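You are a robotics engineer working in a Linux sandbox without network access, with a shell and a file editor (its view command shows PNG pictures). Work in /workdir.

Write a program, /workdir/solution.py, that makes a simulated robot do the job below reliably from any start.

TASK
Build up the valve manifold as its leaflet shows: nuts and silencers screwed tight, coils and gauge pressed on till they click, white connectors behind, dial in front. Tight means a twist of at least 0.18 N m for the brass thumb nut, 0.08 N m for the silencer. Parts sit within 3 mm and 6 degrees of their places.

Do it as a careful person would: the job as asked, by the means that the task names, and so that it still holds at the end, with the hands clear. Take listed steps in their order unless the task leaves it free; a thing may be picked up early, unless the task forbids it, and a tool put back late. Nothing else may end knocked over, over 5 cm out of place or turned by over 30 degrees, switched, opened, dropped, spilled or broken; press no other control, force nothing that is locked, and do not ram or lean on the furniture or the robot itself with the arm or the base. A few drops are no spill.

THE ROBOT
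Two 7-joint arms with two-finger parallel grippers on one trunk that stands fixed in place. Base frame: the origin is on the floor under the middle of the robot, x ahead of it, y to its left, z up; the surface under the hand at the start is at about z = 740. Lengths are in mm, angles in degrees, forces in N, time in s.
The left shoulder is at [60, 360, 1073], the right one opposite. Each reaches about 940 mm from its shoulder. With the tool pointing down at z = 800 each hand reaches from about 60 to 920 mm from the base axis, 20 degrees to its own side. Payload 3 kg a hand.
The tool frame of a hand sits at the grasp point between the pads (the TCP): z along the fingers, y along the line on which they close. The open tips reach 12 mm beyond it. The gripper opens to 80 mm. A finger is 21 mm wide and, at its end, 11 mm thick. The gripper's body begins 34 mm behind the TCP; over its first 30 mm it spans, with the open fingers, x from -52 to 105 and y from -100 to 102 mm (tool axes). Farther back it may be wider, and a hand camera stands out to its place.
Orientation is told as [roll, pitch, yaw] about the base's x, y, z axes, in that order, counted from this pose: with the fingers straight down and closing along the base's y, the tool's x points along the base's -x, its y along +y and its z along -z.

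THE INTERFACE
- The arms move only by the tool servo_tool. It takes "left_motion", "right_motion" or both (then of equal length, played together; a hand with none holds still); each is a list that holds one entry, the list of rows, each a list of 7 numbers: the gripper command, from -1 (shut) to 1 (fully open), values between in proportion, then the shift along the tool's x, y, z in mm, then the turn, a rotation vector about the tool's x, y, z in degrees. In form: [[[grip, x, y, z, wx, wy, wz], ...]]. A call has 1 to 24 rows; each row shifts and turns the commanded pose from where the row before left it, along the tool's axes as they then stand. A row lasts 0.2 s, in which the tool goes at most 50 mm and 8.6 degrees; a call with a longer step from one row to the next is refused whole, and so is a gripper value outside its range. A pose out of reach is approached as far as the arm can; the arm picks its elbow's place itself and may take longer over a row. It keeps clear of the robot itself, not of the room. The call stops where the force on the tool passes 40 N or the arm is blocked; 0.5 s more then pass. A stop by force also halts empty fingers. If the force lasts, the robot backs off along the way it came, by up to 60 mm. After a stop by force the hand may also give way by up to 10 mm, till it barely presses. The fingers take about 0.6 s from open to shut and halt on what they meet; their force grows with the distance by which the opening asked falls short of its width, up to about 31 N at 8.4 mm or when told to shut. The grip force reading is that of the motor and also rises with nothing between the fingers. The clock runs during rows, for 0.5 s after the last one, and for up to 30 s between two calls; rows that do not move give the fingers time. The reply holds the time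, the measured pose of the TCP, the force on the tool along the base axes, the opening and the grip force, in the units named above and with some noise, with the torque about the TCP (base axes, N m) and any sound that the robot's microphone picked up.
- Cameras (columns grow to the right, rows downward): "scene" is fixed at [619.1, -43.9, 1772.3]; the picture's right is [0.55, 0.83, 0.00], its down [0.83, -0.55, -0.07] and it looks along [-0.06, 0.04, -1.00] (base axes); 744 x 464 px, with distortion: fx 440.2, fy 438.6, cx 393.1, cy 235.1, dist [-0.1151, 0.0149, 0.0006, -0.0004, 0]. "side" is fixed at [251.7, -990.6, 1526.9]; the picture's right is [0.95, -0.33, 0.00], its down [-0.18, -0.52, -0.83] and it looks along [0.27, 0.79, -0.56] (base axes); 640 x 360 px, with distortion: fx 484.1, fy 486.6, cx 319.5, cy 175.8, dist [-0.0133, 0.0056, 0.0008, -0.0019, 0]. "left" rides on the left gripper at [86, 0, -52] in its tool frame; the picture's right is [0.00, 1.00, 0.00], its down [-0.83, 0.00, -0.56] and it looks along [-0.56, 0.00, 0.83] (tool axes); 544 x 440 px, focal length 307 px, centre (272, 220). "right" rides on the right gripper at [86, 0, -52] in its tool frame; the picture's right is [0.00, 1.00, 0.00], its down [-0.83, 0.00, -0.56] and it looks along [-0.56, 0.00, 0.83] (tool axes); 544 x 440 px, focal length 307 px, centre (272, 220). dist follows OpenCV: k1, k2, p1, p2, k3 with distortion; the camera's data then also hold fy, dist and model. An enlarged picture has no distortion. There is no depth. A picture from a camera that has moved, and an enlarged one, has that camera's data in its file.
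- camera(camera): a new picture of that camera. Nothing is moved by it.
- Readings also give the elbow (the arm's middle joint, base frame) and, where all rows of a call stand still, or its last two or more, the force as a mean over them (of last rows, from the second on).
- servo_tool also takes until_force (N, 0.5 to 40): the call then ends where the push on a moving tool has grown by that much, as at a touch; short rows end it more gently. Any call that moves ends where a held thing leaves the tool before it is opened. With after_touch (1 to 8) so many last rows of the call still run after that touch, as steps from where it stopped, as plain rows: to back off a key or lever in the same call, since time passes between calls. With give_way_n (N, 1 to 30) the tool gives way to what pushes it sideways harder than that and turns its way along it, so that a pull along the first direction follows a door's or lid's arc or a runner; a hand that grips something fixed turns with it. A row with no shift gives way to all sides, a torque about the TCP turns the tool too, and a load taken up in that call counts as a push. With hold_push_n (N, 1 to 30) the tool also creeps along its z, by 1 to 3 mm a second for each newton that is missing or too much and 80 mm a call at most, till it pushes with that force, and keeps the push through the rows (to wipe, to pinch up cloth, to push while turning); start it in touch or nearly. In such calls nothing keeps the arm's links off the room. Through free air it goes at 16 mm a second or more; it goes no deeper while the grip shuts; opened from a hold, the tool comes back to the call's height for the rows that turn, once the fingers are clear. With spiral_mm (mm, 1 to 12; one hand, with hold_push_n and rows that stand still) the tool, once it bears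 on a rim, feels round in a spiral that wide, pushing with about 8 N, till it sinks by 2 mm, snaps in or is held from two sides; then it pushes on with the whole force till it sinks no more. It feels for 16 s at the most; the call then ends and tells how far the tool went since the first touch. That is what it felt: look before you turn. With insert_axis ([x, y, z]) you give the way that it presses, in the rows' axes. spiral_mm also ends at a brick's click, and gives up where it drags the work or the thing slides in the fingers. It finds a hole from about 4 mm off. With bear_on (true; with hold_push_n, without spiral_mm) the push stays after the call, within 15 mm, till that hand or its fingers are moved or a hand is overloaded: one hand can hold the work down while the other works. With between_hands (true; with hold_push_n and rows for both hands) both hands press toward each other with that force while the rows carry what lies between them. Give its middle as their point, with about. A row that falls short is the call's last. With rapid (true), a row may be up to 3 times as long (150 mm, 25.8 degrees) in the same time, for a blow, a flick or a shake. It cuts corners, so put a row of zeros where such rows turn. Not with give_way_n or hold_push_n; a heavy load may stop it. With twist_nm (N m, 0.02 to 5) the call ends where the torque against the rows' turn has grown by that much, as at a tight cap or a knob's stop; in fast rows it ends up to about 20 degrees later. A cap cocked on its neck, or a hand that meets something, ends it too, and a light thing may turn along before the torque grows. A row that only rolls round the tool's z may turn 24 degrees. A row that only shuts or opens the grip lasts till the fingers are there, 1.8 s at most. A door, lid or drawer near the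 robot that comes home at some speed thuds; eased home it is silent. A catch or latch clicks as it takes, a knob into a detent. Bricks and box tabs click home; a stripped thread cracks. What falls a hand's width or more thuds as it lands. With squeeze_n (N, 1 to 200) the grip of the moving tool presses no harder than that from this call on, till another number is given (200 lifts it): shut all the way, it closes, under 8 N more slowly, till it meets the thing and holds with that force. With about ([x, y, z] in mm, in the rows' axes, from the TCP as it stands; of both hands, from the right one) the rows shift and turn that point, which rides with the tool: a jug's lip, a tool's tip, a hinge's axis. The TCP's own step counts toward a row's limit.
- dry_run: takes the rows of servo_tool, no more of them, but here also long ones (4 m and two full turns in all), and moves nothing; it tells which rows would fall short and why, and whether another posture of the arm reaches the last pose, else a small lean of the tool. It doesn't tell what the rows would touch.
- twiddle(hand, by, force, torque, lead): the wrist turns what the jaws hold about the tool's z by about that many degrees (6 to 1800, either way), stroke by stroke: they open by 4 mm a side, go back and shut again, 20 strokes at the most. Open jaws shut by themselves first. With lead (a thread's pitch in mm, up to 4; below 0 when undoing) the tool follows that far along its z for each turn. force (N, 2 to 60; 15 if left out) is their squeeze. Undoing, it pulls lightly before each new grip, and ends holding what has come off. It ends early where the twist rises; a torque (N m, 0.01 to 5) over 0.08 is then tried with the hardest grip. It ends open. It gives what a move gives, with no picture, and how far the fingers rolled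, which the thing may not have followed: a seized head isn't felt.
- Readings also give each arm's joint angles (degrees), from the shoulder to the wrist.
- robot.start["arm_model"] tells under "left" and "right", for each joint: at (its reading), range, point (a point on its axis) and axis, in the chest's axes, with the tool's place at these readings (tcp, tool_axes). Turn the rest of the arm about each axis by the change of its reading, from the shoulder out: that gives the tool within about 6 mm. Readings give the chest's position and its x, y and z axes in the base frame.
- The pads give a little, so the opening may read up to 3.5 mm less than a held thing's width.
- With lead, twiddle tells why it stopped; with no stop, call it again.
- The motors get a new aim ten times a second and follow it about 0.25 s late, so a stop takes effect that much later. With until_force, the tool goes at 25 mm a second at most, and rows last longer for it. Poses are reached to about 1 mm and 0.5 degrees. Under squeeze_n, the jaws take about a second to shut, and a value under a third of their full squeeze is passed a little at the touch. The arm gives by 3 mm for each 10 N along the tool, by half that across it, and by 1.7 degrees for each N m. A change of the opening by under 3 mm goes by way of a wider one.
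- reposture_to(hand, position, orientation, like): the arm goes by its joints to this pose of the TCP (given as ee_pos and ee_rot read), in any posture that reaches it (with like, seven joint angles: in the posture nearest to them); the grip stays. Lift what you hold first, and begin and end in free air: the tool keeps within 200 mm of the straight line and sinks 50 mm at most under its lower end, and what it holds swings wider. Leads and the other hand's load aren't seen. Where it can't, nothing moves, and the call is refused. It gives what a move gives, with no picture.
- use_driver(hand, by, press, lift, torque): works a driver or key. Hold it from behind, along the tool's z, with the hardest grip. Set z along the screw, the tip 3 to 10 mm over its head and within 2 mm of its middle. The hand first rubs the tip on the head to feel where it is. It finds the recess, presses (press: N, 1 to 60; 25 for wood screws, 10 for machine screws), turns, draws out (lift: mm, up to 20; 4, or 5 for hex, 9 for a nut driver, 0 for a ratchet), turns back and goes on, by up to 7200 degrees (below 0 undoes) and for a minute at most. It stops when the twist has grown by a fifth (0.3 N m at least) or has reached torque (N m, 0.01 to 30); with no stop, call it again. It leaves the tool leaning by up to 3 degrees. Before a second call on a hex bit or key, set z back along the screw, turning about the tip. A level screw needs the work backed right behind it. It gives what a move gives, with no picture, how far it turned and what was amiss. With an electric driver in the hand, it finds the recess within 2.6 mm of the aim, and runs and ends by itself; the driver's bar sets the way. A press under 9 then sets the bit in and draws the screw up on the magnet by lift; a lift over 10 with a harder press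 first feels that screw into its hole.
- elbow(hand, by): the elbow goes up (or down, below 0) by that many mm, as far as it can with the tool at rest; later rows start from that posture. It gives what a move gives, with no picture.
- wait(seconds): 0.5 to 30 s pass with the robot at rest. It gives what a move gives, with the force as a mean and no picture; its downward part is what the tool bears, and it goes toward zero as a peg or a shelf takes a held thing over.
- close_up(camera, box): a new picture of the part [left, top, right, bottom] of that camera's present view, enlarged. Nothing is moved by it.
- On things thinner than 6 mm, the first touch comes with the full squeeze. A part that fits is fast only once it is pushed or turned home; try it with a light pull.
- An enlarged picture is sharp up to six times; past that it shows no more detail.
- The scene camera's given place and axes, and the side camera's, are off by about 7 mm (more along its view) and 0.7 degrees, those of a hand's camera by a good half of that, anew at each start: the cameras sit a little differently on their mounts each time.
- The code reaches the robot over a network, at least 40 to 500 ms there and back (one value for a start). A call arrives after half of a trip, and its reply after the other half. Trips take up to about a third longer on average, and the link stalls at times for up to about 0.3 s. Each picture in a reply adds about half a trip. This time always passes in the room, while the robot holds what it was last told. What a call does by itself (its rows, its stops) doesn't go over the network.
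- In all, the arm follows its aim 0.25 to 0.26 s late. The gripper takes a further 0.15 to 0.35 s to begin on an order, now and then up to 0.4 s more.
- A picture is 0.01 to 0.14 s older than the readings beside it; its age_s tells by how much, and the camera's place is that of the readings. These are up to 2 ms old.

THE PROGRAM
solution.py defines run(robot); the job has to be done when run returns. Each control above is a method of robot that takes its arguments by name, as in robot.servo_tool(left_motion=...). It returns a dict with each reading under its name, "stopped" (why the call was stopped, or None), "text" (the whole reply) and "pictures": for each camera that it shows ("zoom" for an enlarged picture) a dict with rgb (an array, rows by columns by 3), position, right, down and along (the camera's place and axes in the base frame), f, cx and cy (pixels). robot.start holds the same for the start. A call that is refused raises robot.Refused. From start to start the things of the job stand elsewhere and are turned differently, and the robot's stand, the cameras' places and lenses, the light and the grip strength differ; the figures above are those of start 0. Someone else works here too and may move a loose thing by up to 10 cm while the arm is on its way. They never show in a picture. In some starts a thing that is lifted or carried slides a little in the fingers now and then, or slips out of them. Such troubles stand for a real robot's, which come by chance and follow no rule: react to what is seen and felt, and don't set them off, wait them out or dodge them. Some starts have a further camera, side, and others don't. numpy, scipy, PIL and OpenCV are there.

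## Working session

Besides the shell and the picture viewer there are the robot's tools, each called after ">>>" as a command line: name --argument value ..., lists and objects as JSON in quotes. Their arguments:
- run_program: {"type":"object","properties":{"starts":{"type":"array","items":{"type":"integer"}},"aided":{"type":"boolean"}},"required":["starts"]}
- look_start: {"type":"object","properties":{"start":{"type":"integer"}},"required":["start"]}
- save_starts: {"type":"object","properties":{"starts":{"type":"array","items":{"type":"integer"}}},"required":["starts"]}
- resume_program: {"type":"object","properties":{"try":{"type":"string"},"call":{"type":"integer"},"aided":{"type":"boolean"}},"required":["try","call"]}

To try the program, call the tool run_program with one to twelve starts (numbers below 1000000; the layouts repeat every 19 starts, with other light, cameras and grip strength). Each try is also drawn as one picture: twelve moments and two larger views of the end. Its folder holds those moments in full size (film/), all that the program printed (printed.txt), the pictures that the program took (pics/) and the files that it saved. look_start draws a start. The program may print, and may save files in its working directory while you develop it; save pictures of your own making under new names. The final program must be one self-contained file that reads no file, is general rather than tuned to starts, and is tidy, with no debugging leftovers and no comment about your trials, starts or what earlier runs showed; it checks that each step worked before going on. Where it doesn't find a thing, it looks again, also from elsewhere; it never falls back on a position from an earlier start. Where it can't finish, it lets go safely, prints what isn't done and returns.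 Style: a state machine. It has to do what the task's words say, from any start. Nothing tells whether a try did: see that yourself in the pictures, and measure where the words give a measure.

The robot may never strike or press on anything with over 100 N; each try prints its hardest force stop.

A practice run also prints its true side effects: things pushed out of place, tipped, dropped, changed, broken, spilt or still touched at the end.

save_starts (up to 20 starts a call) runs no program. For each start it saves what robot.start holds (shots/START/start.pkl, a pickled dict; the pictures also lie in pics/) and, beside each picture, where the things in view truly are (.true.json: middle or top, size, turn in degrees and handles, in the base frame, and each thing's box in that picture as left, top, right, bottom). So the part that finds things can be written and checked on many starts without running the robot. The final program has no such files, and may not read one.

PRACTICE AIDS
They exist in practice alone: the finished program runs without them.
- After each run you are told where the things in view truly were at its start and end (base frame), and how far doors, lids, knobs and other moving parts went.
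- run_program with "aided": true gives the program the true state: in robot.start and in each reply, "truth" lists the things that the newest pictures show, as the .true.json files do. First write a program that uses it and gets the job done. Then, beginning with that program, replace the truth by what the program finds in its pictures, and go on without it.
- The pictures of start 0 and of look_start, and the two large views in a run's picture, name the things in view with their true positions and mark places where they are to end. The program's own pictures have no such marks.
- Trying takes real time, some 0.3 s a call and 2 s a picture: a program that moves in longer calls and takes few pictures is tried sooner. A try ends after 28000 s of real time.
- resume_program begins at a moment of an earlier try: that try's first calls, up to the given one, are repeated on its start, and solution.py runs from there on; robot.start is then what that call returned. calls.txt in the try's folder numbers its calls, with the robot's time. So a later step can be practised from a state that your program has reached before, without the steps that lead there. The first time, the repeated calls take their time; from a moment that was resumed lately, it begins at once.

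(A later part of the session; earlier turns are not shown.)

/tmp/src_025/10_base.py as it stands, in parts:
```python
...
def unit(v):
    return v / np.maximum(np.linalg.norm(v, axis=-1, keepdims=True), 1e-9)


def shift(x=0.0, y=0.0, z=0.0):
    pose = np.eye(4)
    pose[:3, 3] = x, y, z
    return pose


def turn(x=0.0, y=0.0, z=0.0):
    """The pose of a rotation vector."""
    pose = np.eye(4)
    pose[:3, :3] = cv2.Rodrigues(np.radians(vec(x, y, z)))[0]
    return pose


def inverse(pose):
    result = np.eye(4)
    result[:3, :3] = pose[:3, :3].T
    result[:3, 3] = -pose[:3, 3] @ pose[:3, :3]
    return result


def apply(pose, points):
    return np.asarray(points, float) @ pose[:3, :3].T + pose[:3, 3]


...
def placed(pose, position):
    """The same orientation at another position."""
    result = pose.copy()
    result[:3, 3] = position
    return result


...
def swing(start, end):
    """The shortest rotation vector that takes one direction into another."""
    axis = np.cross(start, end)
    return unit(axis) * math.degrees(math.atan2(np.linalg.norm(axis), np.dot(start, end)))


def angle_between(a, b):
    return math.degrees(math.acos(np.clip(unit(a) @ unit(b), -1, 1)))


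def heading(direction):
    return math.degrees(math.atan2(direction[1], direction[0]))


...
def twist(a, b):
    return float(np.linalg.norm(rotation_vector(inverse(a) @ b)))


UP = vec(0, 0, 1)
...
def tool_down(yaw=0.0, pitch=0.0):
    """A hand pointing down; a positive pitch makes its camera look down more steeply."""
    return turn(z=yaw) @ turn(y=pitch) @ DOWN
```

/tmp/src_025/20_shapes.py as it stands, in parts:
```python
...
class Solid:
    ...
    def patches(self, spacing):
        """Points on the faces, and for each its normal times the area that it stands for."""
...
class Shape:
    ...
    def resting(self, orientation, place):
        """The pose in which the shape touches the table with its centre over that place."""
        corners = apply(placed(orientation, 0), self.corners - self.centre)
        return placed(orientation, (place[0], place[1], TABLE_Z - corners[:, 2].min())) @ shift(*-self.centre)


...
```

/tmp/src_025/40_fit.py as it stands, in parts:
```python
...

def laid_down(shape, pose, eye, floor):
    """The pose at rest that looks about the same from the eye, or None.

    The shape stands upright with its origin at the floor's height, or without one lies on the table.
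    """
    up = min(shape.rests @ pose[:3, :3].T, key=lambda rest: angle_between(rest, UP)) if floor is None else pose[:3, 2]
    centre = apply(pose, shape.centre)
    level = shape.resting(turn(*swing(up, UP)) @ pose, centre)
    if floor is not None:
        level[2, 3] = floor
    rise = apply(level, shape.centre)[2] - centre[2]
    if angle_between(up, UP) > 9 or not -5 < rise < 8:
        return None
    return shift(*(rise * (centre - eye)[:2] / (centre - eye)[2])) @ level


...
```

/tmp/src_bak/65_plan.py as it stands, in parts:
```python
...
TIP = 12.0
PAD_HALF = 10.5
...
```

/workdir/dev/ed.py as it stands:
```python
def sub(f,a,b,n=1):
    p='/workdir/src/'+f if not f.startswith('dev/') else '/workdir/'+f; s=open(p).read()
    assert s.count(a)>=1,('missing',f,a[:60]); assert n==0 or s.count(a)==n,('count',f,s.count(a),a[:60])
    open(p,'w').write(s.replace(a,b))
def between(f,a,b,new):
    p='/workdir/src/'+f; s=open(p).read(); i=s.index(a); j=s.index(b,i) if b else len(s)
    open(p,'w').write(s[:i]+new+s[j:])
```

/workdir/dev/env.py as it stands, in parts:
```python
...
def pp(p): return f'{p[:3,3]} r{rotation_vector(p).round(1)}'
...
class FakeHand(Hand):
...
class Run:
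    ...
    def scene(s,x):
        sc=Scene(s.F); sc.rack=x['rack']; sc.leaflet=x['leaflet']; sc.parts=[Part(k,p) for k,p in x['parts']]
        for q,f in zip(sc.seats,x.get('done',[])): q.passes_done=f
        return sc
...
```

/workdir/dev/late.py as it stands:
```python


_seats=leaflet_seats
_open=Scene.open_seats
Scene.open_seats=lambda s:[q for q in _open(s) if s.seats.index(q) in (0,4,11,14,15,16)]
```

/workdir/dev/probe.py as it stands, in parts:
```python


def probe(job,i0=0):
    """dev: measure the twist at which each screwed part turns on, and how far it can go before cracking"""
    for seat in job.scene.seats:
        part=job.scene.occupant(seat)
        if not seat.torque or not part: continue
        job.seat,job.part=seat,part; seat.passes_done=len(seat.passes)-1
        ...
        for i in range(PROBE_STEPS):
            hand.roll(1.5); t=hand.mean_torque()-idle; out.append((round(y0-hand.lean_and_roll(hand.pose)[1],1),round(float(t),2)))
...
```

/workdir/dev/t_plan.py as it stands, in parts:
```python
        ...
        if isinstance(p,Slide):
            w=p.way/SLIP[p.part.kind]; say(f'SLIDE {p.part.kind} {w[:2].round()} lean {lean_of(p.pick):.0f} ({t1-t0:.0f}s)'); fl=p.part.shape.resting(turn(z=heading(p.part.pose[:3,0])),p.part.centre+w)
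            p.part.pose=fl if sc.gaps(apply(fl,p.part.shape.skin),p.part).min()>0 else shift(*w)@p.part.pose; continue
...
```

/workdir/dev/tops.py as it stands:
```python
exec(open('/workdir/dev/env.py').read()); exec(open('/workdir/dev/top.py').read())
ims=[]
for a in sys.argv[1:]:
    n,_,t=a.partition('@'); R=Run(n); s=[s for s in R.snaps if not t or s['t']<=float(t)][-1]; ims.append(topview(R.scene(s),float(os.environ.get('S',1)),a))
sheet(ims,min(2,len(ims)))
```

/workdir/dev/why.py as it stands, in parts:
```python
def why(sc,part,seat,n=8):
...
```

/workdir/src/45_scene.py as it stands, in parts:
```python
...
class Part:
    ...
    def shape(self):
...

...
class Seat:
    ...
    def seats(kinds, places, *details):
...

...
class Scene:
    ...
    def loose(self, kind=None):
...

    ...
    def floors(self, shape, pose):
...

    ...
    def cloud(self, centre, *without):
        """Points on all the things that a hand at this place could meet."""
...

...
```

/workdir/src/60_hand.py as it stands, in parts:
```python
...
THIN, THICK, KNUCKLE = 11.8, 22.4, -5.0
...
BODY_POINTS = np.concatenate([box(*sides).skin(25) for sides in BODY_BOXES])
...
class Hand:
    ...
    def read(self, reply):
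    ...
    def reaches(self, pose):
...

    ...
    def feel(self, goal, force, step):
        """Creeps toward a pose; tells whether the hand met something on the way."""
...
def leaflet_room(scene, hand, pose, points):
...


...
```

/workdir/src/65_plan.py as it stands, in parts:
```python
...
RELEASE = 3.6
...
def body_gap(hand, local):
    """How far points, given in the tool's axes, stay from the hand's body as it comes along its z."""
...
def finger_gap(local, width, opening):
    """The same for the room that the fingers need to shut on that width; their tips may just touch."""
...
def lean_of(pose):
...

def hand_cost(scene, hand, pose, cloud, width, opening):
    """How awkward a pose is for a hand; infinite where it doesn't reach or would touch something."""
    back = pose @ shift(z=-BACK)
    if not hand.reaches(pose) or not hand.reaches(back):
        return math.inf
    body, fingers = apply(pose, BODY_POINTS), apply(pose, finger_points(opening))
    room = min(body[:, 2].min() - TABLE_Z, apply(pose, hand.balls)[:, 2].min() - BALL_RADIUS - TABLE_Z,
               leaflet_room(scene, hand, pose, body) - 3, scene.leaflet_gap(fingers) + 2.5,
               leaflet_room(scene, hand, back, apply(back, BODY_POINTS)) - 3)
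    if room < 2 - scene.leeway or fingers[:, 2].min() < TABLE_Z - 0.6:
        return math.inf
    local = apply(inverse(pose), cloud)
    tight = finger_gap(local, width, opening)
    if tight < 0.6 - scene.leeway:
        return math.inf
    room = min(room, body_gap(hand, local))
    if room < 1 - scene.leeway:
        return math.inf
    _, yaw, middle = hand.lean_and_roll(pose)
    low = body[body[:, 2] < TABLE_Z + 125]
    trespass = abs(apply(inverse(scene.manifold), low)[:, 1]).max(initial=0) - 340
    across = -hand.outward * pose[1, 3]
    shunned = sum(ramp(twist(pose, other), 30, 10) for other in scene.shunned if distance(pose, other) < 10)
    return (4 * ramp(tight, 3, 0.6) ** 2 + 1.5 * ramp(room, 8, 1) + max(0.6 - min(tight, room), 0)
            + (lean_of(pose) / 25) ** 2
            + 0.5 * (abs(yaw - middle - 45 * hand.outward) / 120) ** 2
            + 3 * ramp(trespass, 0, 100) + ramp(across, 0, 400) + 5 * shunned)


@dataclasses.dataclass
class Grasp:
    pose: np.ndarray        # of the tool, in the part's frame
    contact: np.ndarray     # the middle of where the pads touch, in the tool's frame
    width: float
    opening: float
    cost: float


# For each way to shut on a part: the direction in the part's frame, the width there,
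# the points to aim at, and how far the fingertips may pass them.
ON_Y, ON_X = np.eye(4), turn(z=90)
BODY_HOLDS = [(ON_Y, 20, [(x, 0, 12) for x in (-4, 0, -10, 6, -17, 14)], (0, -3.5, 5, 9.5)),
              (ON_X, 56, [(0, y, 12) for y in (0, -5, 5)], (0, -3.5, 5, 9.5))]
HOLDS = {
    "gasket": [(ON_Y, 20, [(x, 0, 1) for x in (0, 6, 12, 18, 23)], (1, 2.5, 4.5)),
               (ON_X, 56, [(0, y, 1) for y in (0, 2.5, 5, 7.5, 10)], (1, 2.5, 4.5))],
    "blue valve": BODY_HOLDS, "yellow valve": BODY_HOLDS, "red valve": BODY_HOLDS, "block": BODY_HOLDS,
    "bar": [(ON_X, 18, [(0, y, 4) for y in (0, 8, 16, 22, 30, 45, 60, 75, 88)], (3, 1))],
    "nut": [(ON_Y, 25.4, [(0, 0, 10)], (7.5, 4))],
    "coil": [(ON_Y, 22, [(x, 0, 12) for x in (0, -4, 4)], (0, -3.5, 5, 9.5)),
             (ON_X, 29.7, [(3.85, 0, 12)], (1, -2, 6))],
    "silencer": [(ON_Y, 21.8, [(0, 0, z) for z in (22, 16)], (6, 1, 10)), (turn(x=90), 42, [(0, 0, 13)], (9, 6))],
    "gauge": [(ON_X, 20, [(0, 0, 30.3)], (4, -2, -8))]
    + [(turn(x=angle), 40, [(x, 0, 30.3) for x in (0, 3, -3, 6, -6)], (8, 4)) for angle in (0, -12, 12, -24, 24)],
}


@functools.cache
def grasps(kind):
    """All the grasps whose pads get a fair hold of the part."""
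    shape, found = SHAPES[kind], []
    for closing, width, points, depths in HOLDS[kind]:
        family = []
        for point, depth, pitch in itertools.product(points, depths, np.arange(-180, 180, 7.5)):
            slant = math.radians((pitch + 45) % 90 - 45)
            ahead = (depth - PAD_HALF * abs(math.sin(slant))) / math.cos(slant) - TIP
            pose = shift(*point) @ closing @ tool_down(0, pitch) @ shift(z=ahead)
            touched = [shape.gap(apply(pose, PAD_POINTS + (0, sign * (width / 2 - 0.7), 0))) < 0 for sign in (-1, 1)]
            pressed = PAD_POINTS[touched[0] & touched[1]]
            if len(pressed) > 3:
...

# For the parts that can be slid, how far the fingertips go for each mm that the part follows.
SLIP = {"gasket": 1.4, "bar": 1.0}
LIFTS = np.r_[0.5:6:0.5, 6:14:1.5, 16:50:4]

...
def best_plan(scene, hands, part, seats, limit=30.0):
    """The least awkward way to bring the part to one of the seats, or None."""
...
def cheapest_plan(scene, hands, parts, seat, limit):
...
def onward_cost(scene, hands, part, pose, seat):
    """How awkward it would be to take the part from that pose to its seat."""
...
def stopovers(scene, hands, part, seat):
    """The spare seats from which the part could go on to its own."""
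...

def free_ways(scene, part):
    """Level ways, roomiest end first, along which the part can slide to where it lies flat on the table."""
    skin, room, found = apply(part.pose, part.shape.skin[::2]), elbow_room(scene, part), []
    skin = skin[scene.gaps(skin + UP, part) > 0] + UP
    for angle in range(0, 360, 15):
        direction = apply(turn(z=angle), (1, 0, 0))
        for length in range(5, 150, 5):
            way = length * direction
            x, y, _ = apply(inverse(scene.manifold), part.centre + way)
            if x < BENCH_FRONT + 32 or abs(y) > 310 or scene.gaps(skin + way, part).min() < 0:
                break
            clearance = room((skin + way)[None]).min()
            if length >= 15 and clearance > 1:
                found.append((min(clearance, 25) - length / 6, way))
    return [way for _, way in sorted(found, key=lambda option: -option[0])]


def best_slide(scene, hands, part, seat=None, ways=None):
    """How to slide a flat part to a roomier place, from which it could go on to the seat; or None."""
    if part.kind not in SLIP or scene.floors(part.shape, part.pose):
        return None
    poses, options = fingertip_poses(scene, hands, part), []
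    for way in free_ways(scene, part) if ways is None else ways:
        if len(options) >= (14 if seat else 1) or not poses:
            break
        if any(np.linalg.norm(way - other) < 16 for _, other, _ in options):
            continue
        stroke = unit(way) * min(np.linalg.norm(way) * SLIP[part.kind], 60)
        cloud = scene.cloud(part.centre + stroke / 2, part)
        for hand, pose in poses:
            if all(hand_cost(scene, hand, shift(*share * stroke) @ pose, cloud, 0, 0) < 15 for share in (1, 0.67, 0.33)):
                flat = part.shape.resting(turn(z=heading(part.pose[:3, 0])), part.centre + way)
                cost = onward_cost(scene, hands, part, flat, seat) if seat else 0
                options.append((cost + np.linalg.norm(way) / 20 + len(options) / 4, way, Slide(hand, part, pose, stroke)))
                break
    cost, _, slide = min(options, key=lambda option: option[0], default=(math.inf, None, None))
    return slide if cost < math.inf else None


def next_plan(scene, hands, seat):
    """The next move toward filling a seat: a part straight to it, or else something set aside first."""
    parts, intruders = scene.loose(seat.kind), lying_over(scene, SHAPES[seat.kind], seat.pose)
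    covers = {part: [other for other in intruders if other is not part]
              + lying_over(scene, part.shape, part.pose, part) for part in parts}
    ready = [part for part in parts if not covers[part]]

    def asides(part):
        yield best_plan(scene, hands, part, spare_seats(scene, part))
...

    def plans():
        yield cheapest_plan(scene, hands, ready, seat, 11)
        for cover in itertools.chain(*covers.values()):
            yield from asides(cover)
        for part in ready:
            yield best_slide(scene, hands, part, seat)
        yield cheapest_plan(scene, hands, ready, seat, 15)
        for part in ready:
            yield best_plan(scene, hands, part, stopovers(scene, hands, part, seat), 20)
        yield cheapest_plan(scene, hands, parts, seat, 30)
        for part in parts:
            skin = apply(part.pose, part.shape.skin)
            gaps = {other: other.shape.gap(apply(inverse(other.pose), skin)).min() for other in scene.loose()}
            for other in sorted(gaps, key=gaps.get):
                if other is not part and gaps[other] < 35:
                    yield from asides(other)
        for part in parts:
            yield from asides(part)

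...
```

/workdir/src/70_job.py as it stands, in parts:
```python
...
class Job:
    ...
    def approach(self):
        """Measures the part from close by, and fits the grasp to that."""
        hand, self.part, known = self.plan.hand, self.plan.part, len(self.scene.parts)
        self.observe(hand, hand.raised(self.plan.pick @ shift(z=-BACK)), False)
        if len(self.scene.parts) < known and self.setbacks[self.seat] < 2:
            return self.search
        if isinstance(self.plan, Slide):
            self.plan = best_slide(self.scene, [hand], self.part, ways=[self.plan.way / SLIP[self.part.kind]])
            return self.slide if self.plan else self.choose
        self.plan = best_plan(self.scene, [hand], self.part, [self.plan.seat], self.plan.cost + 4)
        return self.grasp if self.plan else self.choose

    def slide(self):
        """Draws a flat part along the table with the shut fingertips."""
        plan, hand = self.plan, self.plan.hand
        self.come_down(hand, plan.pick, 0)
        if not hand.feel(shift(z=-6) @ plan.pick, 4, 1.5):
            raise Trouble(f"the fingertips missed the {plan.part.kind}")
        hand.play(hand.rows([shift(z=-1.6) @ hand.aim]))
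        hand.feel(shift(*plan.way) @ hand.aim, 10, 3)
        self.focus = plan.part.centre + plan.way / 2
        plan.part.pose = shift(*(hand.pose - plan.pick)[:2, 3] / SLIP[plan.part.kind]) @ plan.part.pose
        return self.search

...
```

```bash
cd /workdir; cat > /tmp/c1.py <<'E'
exec(open('/workdir/dev/env.py').read()); exec(open('/workdir/dev/why.py').read())
H=[FakeHand('right'),FakeHand('left')]
R=Run('025_start18'); s=[s for s in R.snaps if s['tag']=='stock']; sc=R.scene(s[0])
# build to coils
for seat in sc.seats[:12]:
    l=sc.loose(seat.kind)
    l[0].pose=seat.pose.copy(); seat.passes_done=len(seat.passes)
seat=sc.seats[12]
far=sc.cloud(seat.pose[:3,3])
print(len(grasps('coil')))
for w in (22,29.7):
  res=[]
  for g in grasps('coil'):
    if g.width!=w or g.opening>w+5: continue
    p=seat.pose@g.pose
    if lean_of(p)>56: continue
    for h in H:
        l=apply(inverse(p),far)
        res.append((hand_cost(sc,h,p,far,g.width,g.width+RELEASE),round(g.cost,1),h.side,pp(g.pose),round(lean_of(p)),h.reaches(p),round(finger_gap(l,g.width,g.width+RELEASE),1),round(body_gap(h,l),1), round(leaflet_room(sc,h,p,apply(p,BODY_POINTS)))))
  res.sort(key=lambda r:(r[0]+r[1],r[4]))
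  print(w,len(res))
  for r in res[:10]: print(r)
E
OMP_NUM_THREADS=1 python /tmp/c1.py
```

```text
2576
22 640
(inf, np.float64(1.2), 'right', '[-0.  0. 24.] r[  0. 180.   0.]', 0, True, np.float64(0.4), 20.0, 197)
(inf, np.float64(1.2), 'left', '[-0.  0. 24.] r[  0. 180.   0.]', 0, True, np.float64(0.4), 20.0, 197)
(inf, np.float64(1.2), 'right', '[-0.  0. 24.] r[180.   0.   0.]', 0, True, np.float64(0.4), 20.0, 144)
(inf, np.float64(1.2), 'left', '[-0.  0. 24.] r[180.   0.   0.]', 0, True, np.float64(0.4), 20.0, 144)
(inf, np.float64(1.7), 'right', '[-0.   0.  27.5] r[  0. 180.   0.]', 0, True, np.float64(0.4), 20.0, 198)
(inf, np.float64(1.7), 'left', '[-0.   0.  27.5] r[  0. 180.   0.]', 0, True, np.float64(0.4), 20.0, 198)
(inf, np.float64(1.7), 'right', '[-0.   0.  27.5] r[180.   0.   0.]', 0, True, np.float64(0.4), 20.0, 146)
(inf, np.float64(1.7), 'left', '[-0.   0.  27.5] r[180.   0.   0.]', 0, True, np.float64(0.4), 20.0, 146)
(inf, np.float64(1.0), 'right', '[-0.  0. 19.] r[  0. 180.   0.]', 0, True, np.float64(0.0), 20.0, 195)
(inf, np.float64(1.0), 'left', '[-0.  0. 19.] r[  0. 180.   0.]', 0, True, np.float64(0.0), 20.0, 195)
29.7 140
(np.float64(0.1213908210631279), np.float64(2.1), 'left', '[ 3.85 -0.   23.  ] r[-127.3 -127.3   -0. ]', 0, True, np.float64(7.1), 20.0, 142)
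(np.float64(0.15877207358446105), np.float64(2.1), 'right', '[ 3.85 -0.   23.  ] r[-127.3  127.3    0. ]', 0, True, np.float64(7.1), 20.0, 142)
(np.float64(0.21089937479890847), np.float64(2.4), 'left', '[ 3.85 -1.62 24.27] r[-123.4 -123.4   -8.1]', 8, True, np.float64(6.9), np.float64(36.9), 141)
(np.float64(0.21188449970435042), np.float64(2.4), 'left', '[ 3.85  1.62 24.27] r[123.4 123.4  -8.1]', 7, True, np.float64(6.9), np.float64(26.9), 141)
(np.float64(0.24517438643951464), np.float64(2.4), 'right', '[ 3.85 -1.62 24.27] r[-123.4  123.4    8.1]', 8, True, np.float64(6.9), np.float64(33.2), 141)
(np.float64(0.2523717955439143), np.float64(2.4), 'right', '[ 3.85  1.62 24.27] r[ 123.4 -123.4    8.1]', 7, True, np.float64(6.9), np.float64(26.9), 141)
(np.float64(0.1213908210631279), np.float64(2.8), 'left', '[ 3.85 -0.   26.  ] r[-127.3 -127.3   -0. ]', 0, True, np.float64(7.1), 20.0, 143)
(np.float64(0.15877207358446105), np.float64(2.8), 'right', '[ 3.85 -0.   26.  ] r[-127.3  127.3    0. ]', 0, True, np.float64(7.1), 20.0, 143)
(np.float64(0.48030869526481246), np.float64(2.8), 'left', '[ 3.85 -3.57 25.31] r[-119.3 -119.3  -15.7]', 15, True, np.float64(5.8), np.float64(32.3), 140)
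(np.float64(0.48248382982104576), np.float64(2.8), 'left', '[ 3.85  3.57 25.31] r[119.3 119.3 -15.7]', 15, True, np.float64(5.8), np.float64(21.7), 140)
```

```bash
cd /workdir; cat > /tmp/e.py <<'E'
exec(open('/workdir/dev/ed.py').read())
sub('65_plan.py','if tight < 0.6 - scene.leeway:','if tight < 0.3 - scene.leeway:')
sub('65_plan.py','(ON_X, 29.7, [(3.85, 0, 12)], (1, -2, 6))]','(ON_X, 29.7, [(3.85, y, 12) for y in (0, -4, 4, -8, 8)], (1, -2, 6))]')
E
python /tmp/e.py; (OMP_NUM_THREADS=1 timeout 500 python dev/t_plan.py 025_start18 > /tmp/o1 2>&1 &  OMP_NUM_THREADS=1 timeout 500 python dev/t_plan.py 025_start12 > /tmp/o2 2>&1; wait); cat /tmp/o1 /tmp/o2; dev/build.sh dev/late.py dev/probe.py
```

```text
    SLIDE gasket [-41.  11.] lean 25 (24s)
    gasket 8.6 w56/66 lean 29,30 (6s)
    red valve 7.8 w20/30 lean 30,30 (9s)
    coil 5.7 w22/32 lean 7,7 (17s)
    NO PLAN coil
025_start18 155s: SLIDE gasket [-41.  11.] lean 25 (24s) | gasket 8.6 w56/66 lean 29,30 (6s) | red valve 7.8 w20/30 lean 30,30 (9s) | coil 5.7 w22/32 lean 7,7 (17s) | NO PLAN coil | [120]
    SLIDE gasket [-10.  39.] lean 0 (57s)
    SLIDE gasket [21. 37.] lean 25 (38s)
    coil 5.5 w22/32 lean 1,0 (8s)
025_start12 172s: SLIDE gasket [-10.  39.] lean 0 (57s) | SLIDE gasket [21. 37.] lean 25 (38s) | coil 5.5 w22/32 lean 1,0 (8s) | [110]
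```

```bash
cd /workdir; cat > /tmp/c1.py <<'E'
exec(open('/workdir/dev/env.py').read()); exec(open('/workdir/dev/why.py').read())
H=[FakeHand('right'),FakeHand('left')]
R=Run('025_start18'); s=[s for s in R.snaps if s['tag']=='stock']; sc=R.scene(s[0])
for seat in sc.seats[:11]:
    l=sc.loose(seat.kind)
    l[0].pose=seat.pose.copy(); seat.passes_done=len(seat.passes)
seat=sc.seats[11]
for p in sc.loose(): print(p.kind,pp(inverse(sc.manifold)@p.pose))
for p in sc.loose('coil'):
    print(pp(inverse(sc.manifold)@p.pose)); why(sc,p,seat,5)
E
OMP_NUM_THREADS=1 python /tmp/c1.py; python dev/tops.py 025_start18
```

```text
coil [ 96.05 -89.92 -32.78] r[-0.  -0.  -9.1]
coil [  74.57 -173.35  -32.79] r[  0.   -0.  -24.2]
coil [  53.14 -120.12  -32.78] r[ -0.    0.  113.5]
gauge [178.09  25.81 -11.58] r[-0.3 -0.7 -1.7]
silencer [176.72 -33.79 -12.97] r[ 0.  -0.  94.1]
silencer [175.67 -86.09 -12.81] r[  0.4  -0.7 -92. ]
[ 96.05 -89.92 -32.78] r[-0.  -0.  -9.1]
{} place 0.9 g 1.0 right 22 32 [ 4.   0.  27.5] r[180.   0.   0.] 0
{} place 0.9 g 2.0 right 22 26 [ 4.   0.  27.5] r[180.   0.   0.] 0
{} place 0.9 g 1.2 right 22 32 [ 1.79  0.   28.77] r[179.6   0.   11.8] 8
{} place 0.9 g 1.2 left 22 32 [ 1.79  0.   28.77] r[179.6   0.   11.8] 8
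{} place 0.9 g 2.2 right 22 26 [ 1.79  0.   28.77] r[179.6   0.   11.8] 8
[  74.57 -173.35  -32.79] r[  0.   -0.  -24.2]
{} place 0.9 g 1.2 right 22 32 [ 1.79  0.   28.77] r[179.6   0.   11.8] 8
{} place 0.9 g 2.2 right 22 26 [ 1.79  0.   28.77] r[179.6   0.   11.8] 8
{} place 0.9 g 1.7 right 22 26 [-0.   0.  27.5] r[180.   0.   0.] 0
{} place 0.9 g 0.7 right 22 32 [-0.   0.  27.5] r[180.   0.   0.] 0
{} place 1.2 g 1.5 right 22 32 [-0.77  0.   29.81] r[178.5   0.   23.5] 15
[  53.14 -120.12  -32.78] r[ -0.    0.  113.5]
{'finger': -2.1} place 4.3 g 4.4 right 22 26 [-11.05   0.    31.14] r[  0. 150.   0.] 30
{'finger': -2.1} place 4.9 g 4.4 right 22 26 [-11.05   0.    31.14] r[173.9   0.   46.6] 30
{'finger': -2.2} place 1.5 g 3.4 right 22 26 [-8.77  0.   29.81] r[  0. 165.   0.] 15
{'finger': -2.2} place 2.2 g 3.4 right 22 26 [-8.77  0.   29.81] r[178.5   0.   23.5] 15
{'finger': 1.0, 'body': 0.5} place inf g 4.0 right 29.7 39.7 [ 3.85 -6.19 29.64] r[-110.4 -110.4  -29.6] 30
```

View /tmp/a.png

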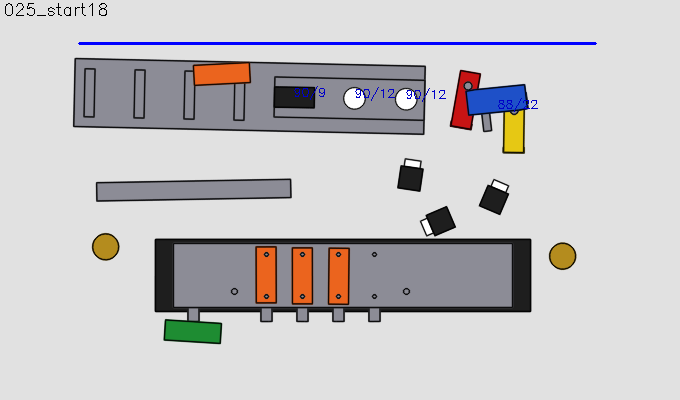

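```bash
cd /workdir; cat > /tmp/e.py <<'E'
exec(open('/workdir/dev/ed.py').read())
sub('65_plan.py','''# For the parts that can be slid, how far the fingertips go for each mm that the part follows.
SLIP = {"gasket": 1.4, "bar": 1.0}
''','''FLAT_KINDS = ("gasket", "bar")
''')
between('65_plan.py','@dataclasses.dataclass\nclass Slide','def free_ways','''@dataclasses.dataclass
class Slide:
    """Which hand sets its shut fingertips where on a part, and which way it draws the part."""

    hand: Hand
    part: Part
    pick: np.ndarray
    way: np.ndarray


def fingertip_travel(part):
    """How far the fingertips go for each mm that the part follows them; rubber clings to the table."""
    return 1.4 if part.kind == "gasket" else 1.0


def fingertip_poses(scene, hands, part):
    """Some hands and poses, least awkward first, that put shut fingertips on a part's body."""
    body = part.shape.solids[0]
    points, areas = body.patches(max(6, body.radius / 7))
    points = apply(part.pose, points[unit(areas) @ part.pose[2, :3] > 0.85])
    if not len(points):
        return []
    own = apply(part.pose, part.shape.hull)
    cloud = np.concatenate([scene.cloud(part.centre, part), own[own[:, 2] > points[:, 2].max() + 3]])
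    offsets = np.linalg.norm(points - points.mean(axis=0), axis=1) / body.radius
    tips, found = np.array(list(itertools.product((-PAD_HALF, 0, PAD_HALF), (-THIN, 0, THIN), [TIP]))), []
    for lean in (0, 12, 25):
        for side, yaw in itertools.product(range(0, 360 if lean else 1, 45), range(0, 360, 30)):
            orientation = turn(*apply(turn(z=side), (lean, 0, 0))) @ tool_down(yaw)
            corners = apply(orientation, tips)
            lowest = corners[corners[:, 2] < corners[:, 2].min() + 0.1].mean(axis=0)
            for k, hand in itertools.product(np.flatnonzero(offsets < 0.8)[::2], hands):
                pose = placed(orientation, points[k] - lowest)
                cost = hand_cost(scene, hand, pose, cloud, 0, 0) + 3 * offsets[k]
                found += [(cost, hand, pose)] * bool(cost < 15)
        if len(found) > 60:
            break
    return [(hand, pose) for _, hand, pose in sorted(found, key=lambda option: option[0])[:60]]


''')
between('65_plan.py','def best_slide','def next_plan','''def best_slide(scene, hands, part, seat=None, ways=None):
    """How to slide a part to a roomier place, from which it could go on to the seat; or None."""
    if scene.floors(part.shape, part.pose):
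        return None
    poses, options = fingertip_poses(scene, hands, part), []
    for way in free_ways(scene, part) if ways is None else ways:
        if len(options) >= (14 if seat else 1) or not poses:
            break
        if any(np.linalg.norm(way - other) < 16 for _, other, _ in options):
            continue
        step = unit(way) * min(np.linalg.norm(way), 45)
        stroke = step * fingertip_travel(part)
        cloud = scene.cloud(part.centre + stroke / 2, part)
        for hand, pose in poses:
            if all(hand_cost(scene, hand, shift(*share * stroke) @ pose, cloud, 0, 0) < 15 for share in (1, 0.67, 0.33)):
                flat = part.shape.resting(righted(part.shape, part.pose), part.centre + way)
                cost = onward_cost(scene, hands, part, flat, seat) if seat else 0
                options.append((cost + np.linalg.norm(way) / 20 + len(options) / 4, way, Slide(hand, part, pose, step)))
                break
    cost, _, slide = min(options, key=lambda option: option[0], default=(math.inf, None, None))
    return slide if cost < math.inf else None


''')
sub('65_plan.py','''        for part in ready:
            yield best_slide(scene, hands, part, seat)
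        yield cheapest_plan(scene, hands, ready, seat, 15)
        for part in ready:
            yield best_plan(scene, hands, part, stopovers(scene, hands, part, seat), 20)
        yield cheapest_plan(scene, hands, parts, seat, 30)
''','''        if seat.kind in FLAT_KINDS:
            yield from slides()
        yield cheapest_plan(scene, hands, ready, seat, 15)
        for part in ready:
            yield best_plan(scene, hands, part, stopovers(scene, hands, part, seat), 20)
        if seat.kind not in FLAT_KINDS:
            yield from slides()
        yield cheapest_plan(scene, hands, parts, seat, 30)
''')
sub('65_plan.py','''    def plans():
''','''    def slides():
        for part in ready:
            yield best_slide(scene, hands, part, seat)

    def plans():
''')
sub('40_fit.py','''def laid_down(shape''','''def righted(shape, pose):
    """The pose turned into the shape's nearest rest."""
    up = min(shape.rests @ pose[:3, :3].T, key=lambda rest: angle_between(rest, UP))
    return placed(turn(*swing(up, UP)) @ pose, pose[:3, 3])


def laid_down(shape''')
sub('40_fit.py','''    up = min(shape.rests @ pose[:3, :3].T, key=lambda rest: angle_between(rest, UP)) if floor is None else pose[:3, 2]
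    centre = apply(pose, shape.centre)
    level = shape.resting(turn(*swing(up, UP)) @ pose, centre)
''','''    centre = apply(pose, shape.centre)
    level = shape.resting(righted(shape, pose) if floor is None else turn(*swing(pose[:3, 2], UP)) @ pose, centre)
''')
sub('40_fit.py','if angle_between(up, UP) > 9 or','if twist(level, pose) > 9 or')
sub('70_job.py','ways=[self.plan.way / SLIP[self.part.kind]]','ways=[self.plan.way]')
sub('70_job.py','"""Draws a flat part along','"""Draws a part along')
sub('70_job.py','hand.feel(shift(*plan.way) @ hand.aim, 10, 3)','hand.feel(shift(*plan.way * fingertip_travel(plan.part)) @ hand.aim, 10, 3)')
sub('70_job.py','/ SLIP[plan.part.kind])','/ fingertip_travel(plan.part))')
sub('dev/t_plan.py','w=p.way/SLIP[p.part.kind]','w=p.way')
sub('dev/t_plan.py','turn(z=heading(p.part.pose[:3,0]))','righted(p.part.shape,p.part.pose)')
E
python /tmp/e.py; dev/build.sh dev/late.py dev/probe.py; (OMP_NUM_THREADS=1 nohup python dev/t_plan.py 025_start18 025_start12 025_start10 1 5 7 11 14 > /tmp/o1 2>&1 &) ; sleep 1
```

```text
(no output)
```

>>> run_program --starts '[0,3,4]' --aided true

```text
start 0: the program ran to its end; ended at 916 s after 503 calls; force stops 0; side effects: none; picture: runs/026_start0/film.png
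truly, at the start (base frame, mm): valve gasket middle [546.0, 146.0, 744.0], turned -58.0 degrees; valve gasket middle [698.0, 265.0, 741.0], turned 84.0 degrees; valve gasket middle [566.0, 214.0, 741.0], turned 75.0 degrees; valve gasket middle [704.0, 112.0, 749.0], turned 69.0 degrees; blue valve middle [799.0, -282.0, 761.0], turned -97.0 degrees; yellow valve middle [797.0, -227.0, 761.0], turned -69.0 degrees; red valve middle [765.0, -159.0, 761.0], turned -88.0 degrees; blanking block middle [557.0, -259.0, 752.0], turned -101.0 degrees; clamp bar middle [680.0, 23.0, 744.0], turned 75.0 degrees; solenoid coil middle [675.0, -149.0, 752.0], turned -84.0 degrees; solenoid coil middle [706.0, -211.0, 752.0], turned -71.0 degrees; solenoid coil middle [726.0, -256.0, 752.0], turned -103.0 degrees; brass thumb nut middle [640.0, 200.0, 747.0], turned -79.0 degrees; silencer middle [780.0, -45.0, 773.0], turned 0.0 degrees; brass thumb nut middle [647.0, -240.0, 747.0], turned 33.0 degrees; silencer middle [780.0, -97.0, 773.0], turned 0.0 degrees
truly, at the end (base frame, mm): valve gasket middle [546.0, 146.0, 744.0], turned -58.0 degrees; valve gasket middle [698.0, 265.0, 741.0], turned 84.0 degrees; valve gasket middle [611.0, 57.0, 773.0], turned 90.0 degrees; valve gasket middle [704.0, 112.0, 749.0], turned 69.0 degrees; blue valve middle [611.0, 57.0, 796.0], turned -90.0 degrees; yellow valve middle [797.0, -227.0, 761.0], turned -69.0 degrees; red valve middle [765.0, -159.0, 761.0], turned -88.0 degrees; blanking block middle [557.0, -259.0, 752.0], turned -101.0 degrees; clamp bar middle [680.0, 23.0, 744.0], turned 75.0 degrees; solenoid coil middle [629.0, 57.0, 811.0], turned -90.0 degrees; solenoid coil middle [706.0, -211.0, 752.0], turned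 -71.0 degrees; solenoid coil middle [726.0, -256.0, 752.0], turned -103.0 degrees; brass thumb nut middle [640.0, 200.0, 747.0], turned -79.0 degrees; silencer middle [622.0, -168.0, 785.0], turned 15.0 degrees; brass thumb nut middle [647.0, -240.0, 747.0], turned 33.0 degrees; silencer middle [622.0, -122.0, 785.0], turned 24.0 degrees
PROBE silencer [0.33, 0.25, 0.26, 0.22, 0.22, 0.23, 0.21, 0.2, 0.07, 0.04, 0.1, 0.16, 0.22, 0.29] 
PROBE silencer [0.12, 0.35, 0.29, 0.3, 0.25, 0.23, 0.23, 0.21, 0.22, 0.21, 0.17, 0.08, -0.02, 0.08] 
the manifold is built up

start 3: the program ran to its end; ended at 989 s after 510 calls; force stops 0; side effects: none; picture: runs/026_start3/film.png
truly, at the start (base frame, mm): valve gasket middle [721.0, 205.0, 748.0], turned 20.0 degrees; valve gasket middle [711.0, 49.0, 741.0], turned -38.0 degrees; valve gasket middle [543.0, -124.0, 741.0], turned 7.0 degrees; valve gasket middle [666.0, 80.0, 744.0], turned -151.0 degrees; blue valve middle [782.0, -268.0, 761.0], turned -61.0 degrees; yellow valve middle [785.0, -208.0, 761.0], turned -103.0 degrees; red valve middle [785.0, -156.0, 761.0], turned -90.0 degrees; blanking block middle [707.0, -32.0, 752.0], turned 20.0 degrees; clamp bar middle [709.0, 209.0, 744.0], turned 89.0 degrees; solenoid coil middle [671.0, -122.0, 752.0], turned 89.0 degrees; solenoid coil middle [714.0, -169.0, 752.0], turned -120.0 degrees; solenoid coil middle [691.0, -263.0, 752.0], turned -104.0 degrees; brass thumb nut middle [554.0, 82.0, 747.0], turned -23.0 degrees; silencer middle [780.0, -45.0, 773.0], turned 0.0 degrees; brass thumb nut middle [611.0, -264.0, 747.0], turned 28.0 degrees; silencer middle [780.0, -97.0, 773.0], turned 0.0 degrees
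truly, at the end (base frame, mm): valve gasket middle [721.0, 205.0, 748.0], turned 20.0 degrees; valve gasket middle [711.0, 49.0, 741.0], turned -38.0 degrees; valve gasket middle [610.0, 57.0, 773.0], turned 90.0 degrees; valve gasket middle [666.0, 80.0, 744.0], turned -151.0 degrees; blue valve middle [611.0, 57.0, 796.0], turned -90.0 degrees; yellow valve middle [785.0, -208.0, 761.0], turned -103.0 degrees; red valve middle [785.0, -156.0, 761.0], turned -90.0 degrees; blanking block middle [707.0, -32.0, 752.0], turned 20.0 degrees; clamp bar middle [709.0, 209.0, 744.0], turned 89.0 degrees; solenoid coil middle [629.0, 57.0, 811.0], turned -90.0 degrees; solenoid coil middle [714.0, -169.0, 752.0], turned -120.0 degrees; solenoid coil middle [691.0, -263.0, 752.0], turned -104.0 degrees; brass thumb nut middle [554.0, 82.0, 747.0], turned -23.0 degrees; silencer middle [622.0, -168.0, 785.0], turned 34.0 degrees; brass thumb nut middle [611.0, -264.0, 747.0], turned 28.0 degrees; silencer middle [622.0, -122.0, 785.0], turned 25.0 degrees
PROBE silencer [0.12, 0.1, 0.08, 0.19, 0.24, 0.17, 0.11, 0.09, 0.07, 0.17, 0.21, 0.25, 0.28, 0.36] 
PROBE silencer [0.1, 0.16, 0.27, 0.32, 0.36, 0.37, 0.34, 0.27, 0.31, 0.35, 0.35, 0.33, 0.32, 0.31] 
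the manifold is built up

start 4: the program ran to its end; ended at 1181 s after 541 calls; force stops 0; side effects: none; picture: runs/026_start4/film.png
truly, at the start (base frame, mm): valve gasket middle [727.0, 92.0, 748.0], turned 104.0 degrees; valve gasket middle [746.0, 164.0, 743.0], turned 179.0 degrees; valve gasket middle [685.0, 267.0, 741.0], turned -134.0 degrees; valve gasket middle [759.0, 74.0, 750.0], turned -60.0 degrees; blue valve middle [769.0, -259.0, 761.0], turned -52.0 degrees; yellow valve middle [758.0, -207.0, 761.0], turned -89.0 degrees; red valve middle [699.0, -67.0, 761.0], turned -82.0 degrees; blanking block middle [561.0, -104.0, 752.0], turned 177.0 degrees; clamp bar middle [702.0, 105.0, 744.0], turned -92.0 degrees; solenoid coil middle [687.0, -120.0, 752.0], turned -140.0 degrees; solenoid coil middle [665.0, -170.0, 752.0], turned -92.0 degrees; solenoid coil middle [708.0, -270.0, 752.0], turned -93.0 degrees; brass thumb nut middle [552.0, 146.0, 747.0], turned 76.0 degrees; silencer middle [781.0, -53.0, 773.0], turned -2.0 degrees; brass thumb nut middle [630.0, -260.0, 747.0], turned -10.0 degrees; silencer middle [780.0, -105.0, 773.0], turned -2.0 degrees
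truly, at the end (base frame, mm): valve gasket middle [727.0, 92.0, 748.0], turned 105.0 degrees; valve gasket middle [610.0, 56.0, 773.0], turned 90.0 degrees; valve gasket middle [685.0, 267.0, 741.0], turned -134.0 degrees; valve gasket middle [759.0, 75.0, 750.0], turned -62.0 degrees; blue valve middle [611.0, 56.0, 796.0], turned -90.0 degrees; yellow valve middle [758.0, -207.0, 761.0], turned -89.0 degrees; red valve middle [699.0, -67.0, 761.0], turned -82.0 degrees; blanking block middle [561.0, -104.0, 752.0], turned 177.0 degrees; clamp bar middle [702.0, 105.0, 744.0], turned -92.0 degrees; solenoid coil middle [687.0, -120.0, 752.0], turned -140.0 degrees; solenoid coil middle [629.0, 56.0, 811.0], turned -90.0 degrees; solenoid coil middle [708.0, -270.0, 752.0], turned -93.0 degrees; brass thumb nut middle [552.0, 146.0, 747.0], turned 76.0 degrees; silencer middle [622.0, -122.0, 785.0], turned -30.0 degrees; brass thumb nut middle [630.0, -260.0, 747.0], turned -10.0 degrees; silencer middle [622.0, -168.0, 785.0], turned 21.0 degrees
PROBE silencer [0.01, 0.01, 0.05, 0.08, 0.09, 0.09, 0.11, 0.14, 0.15, 0.21, 0.21, 0.17, 0.27, 0.23] 
PROBE silencer [0.13, 0.14, 0.12, 0.11, 0.1, 0.11, 0.08, 0.02, -0.08, -0.01, 0.07, 0.13, 0.19, 0.18] 
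the manifold is built up
```

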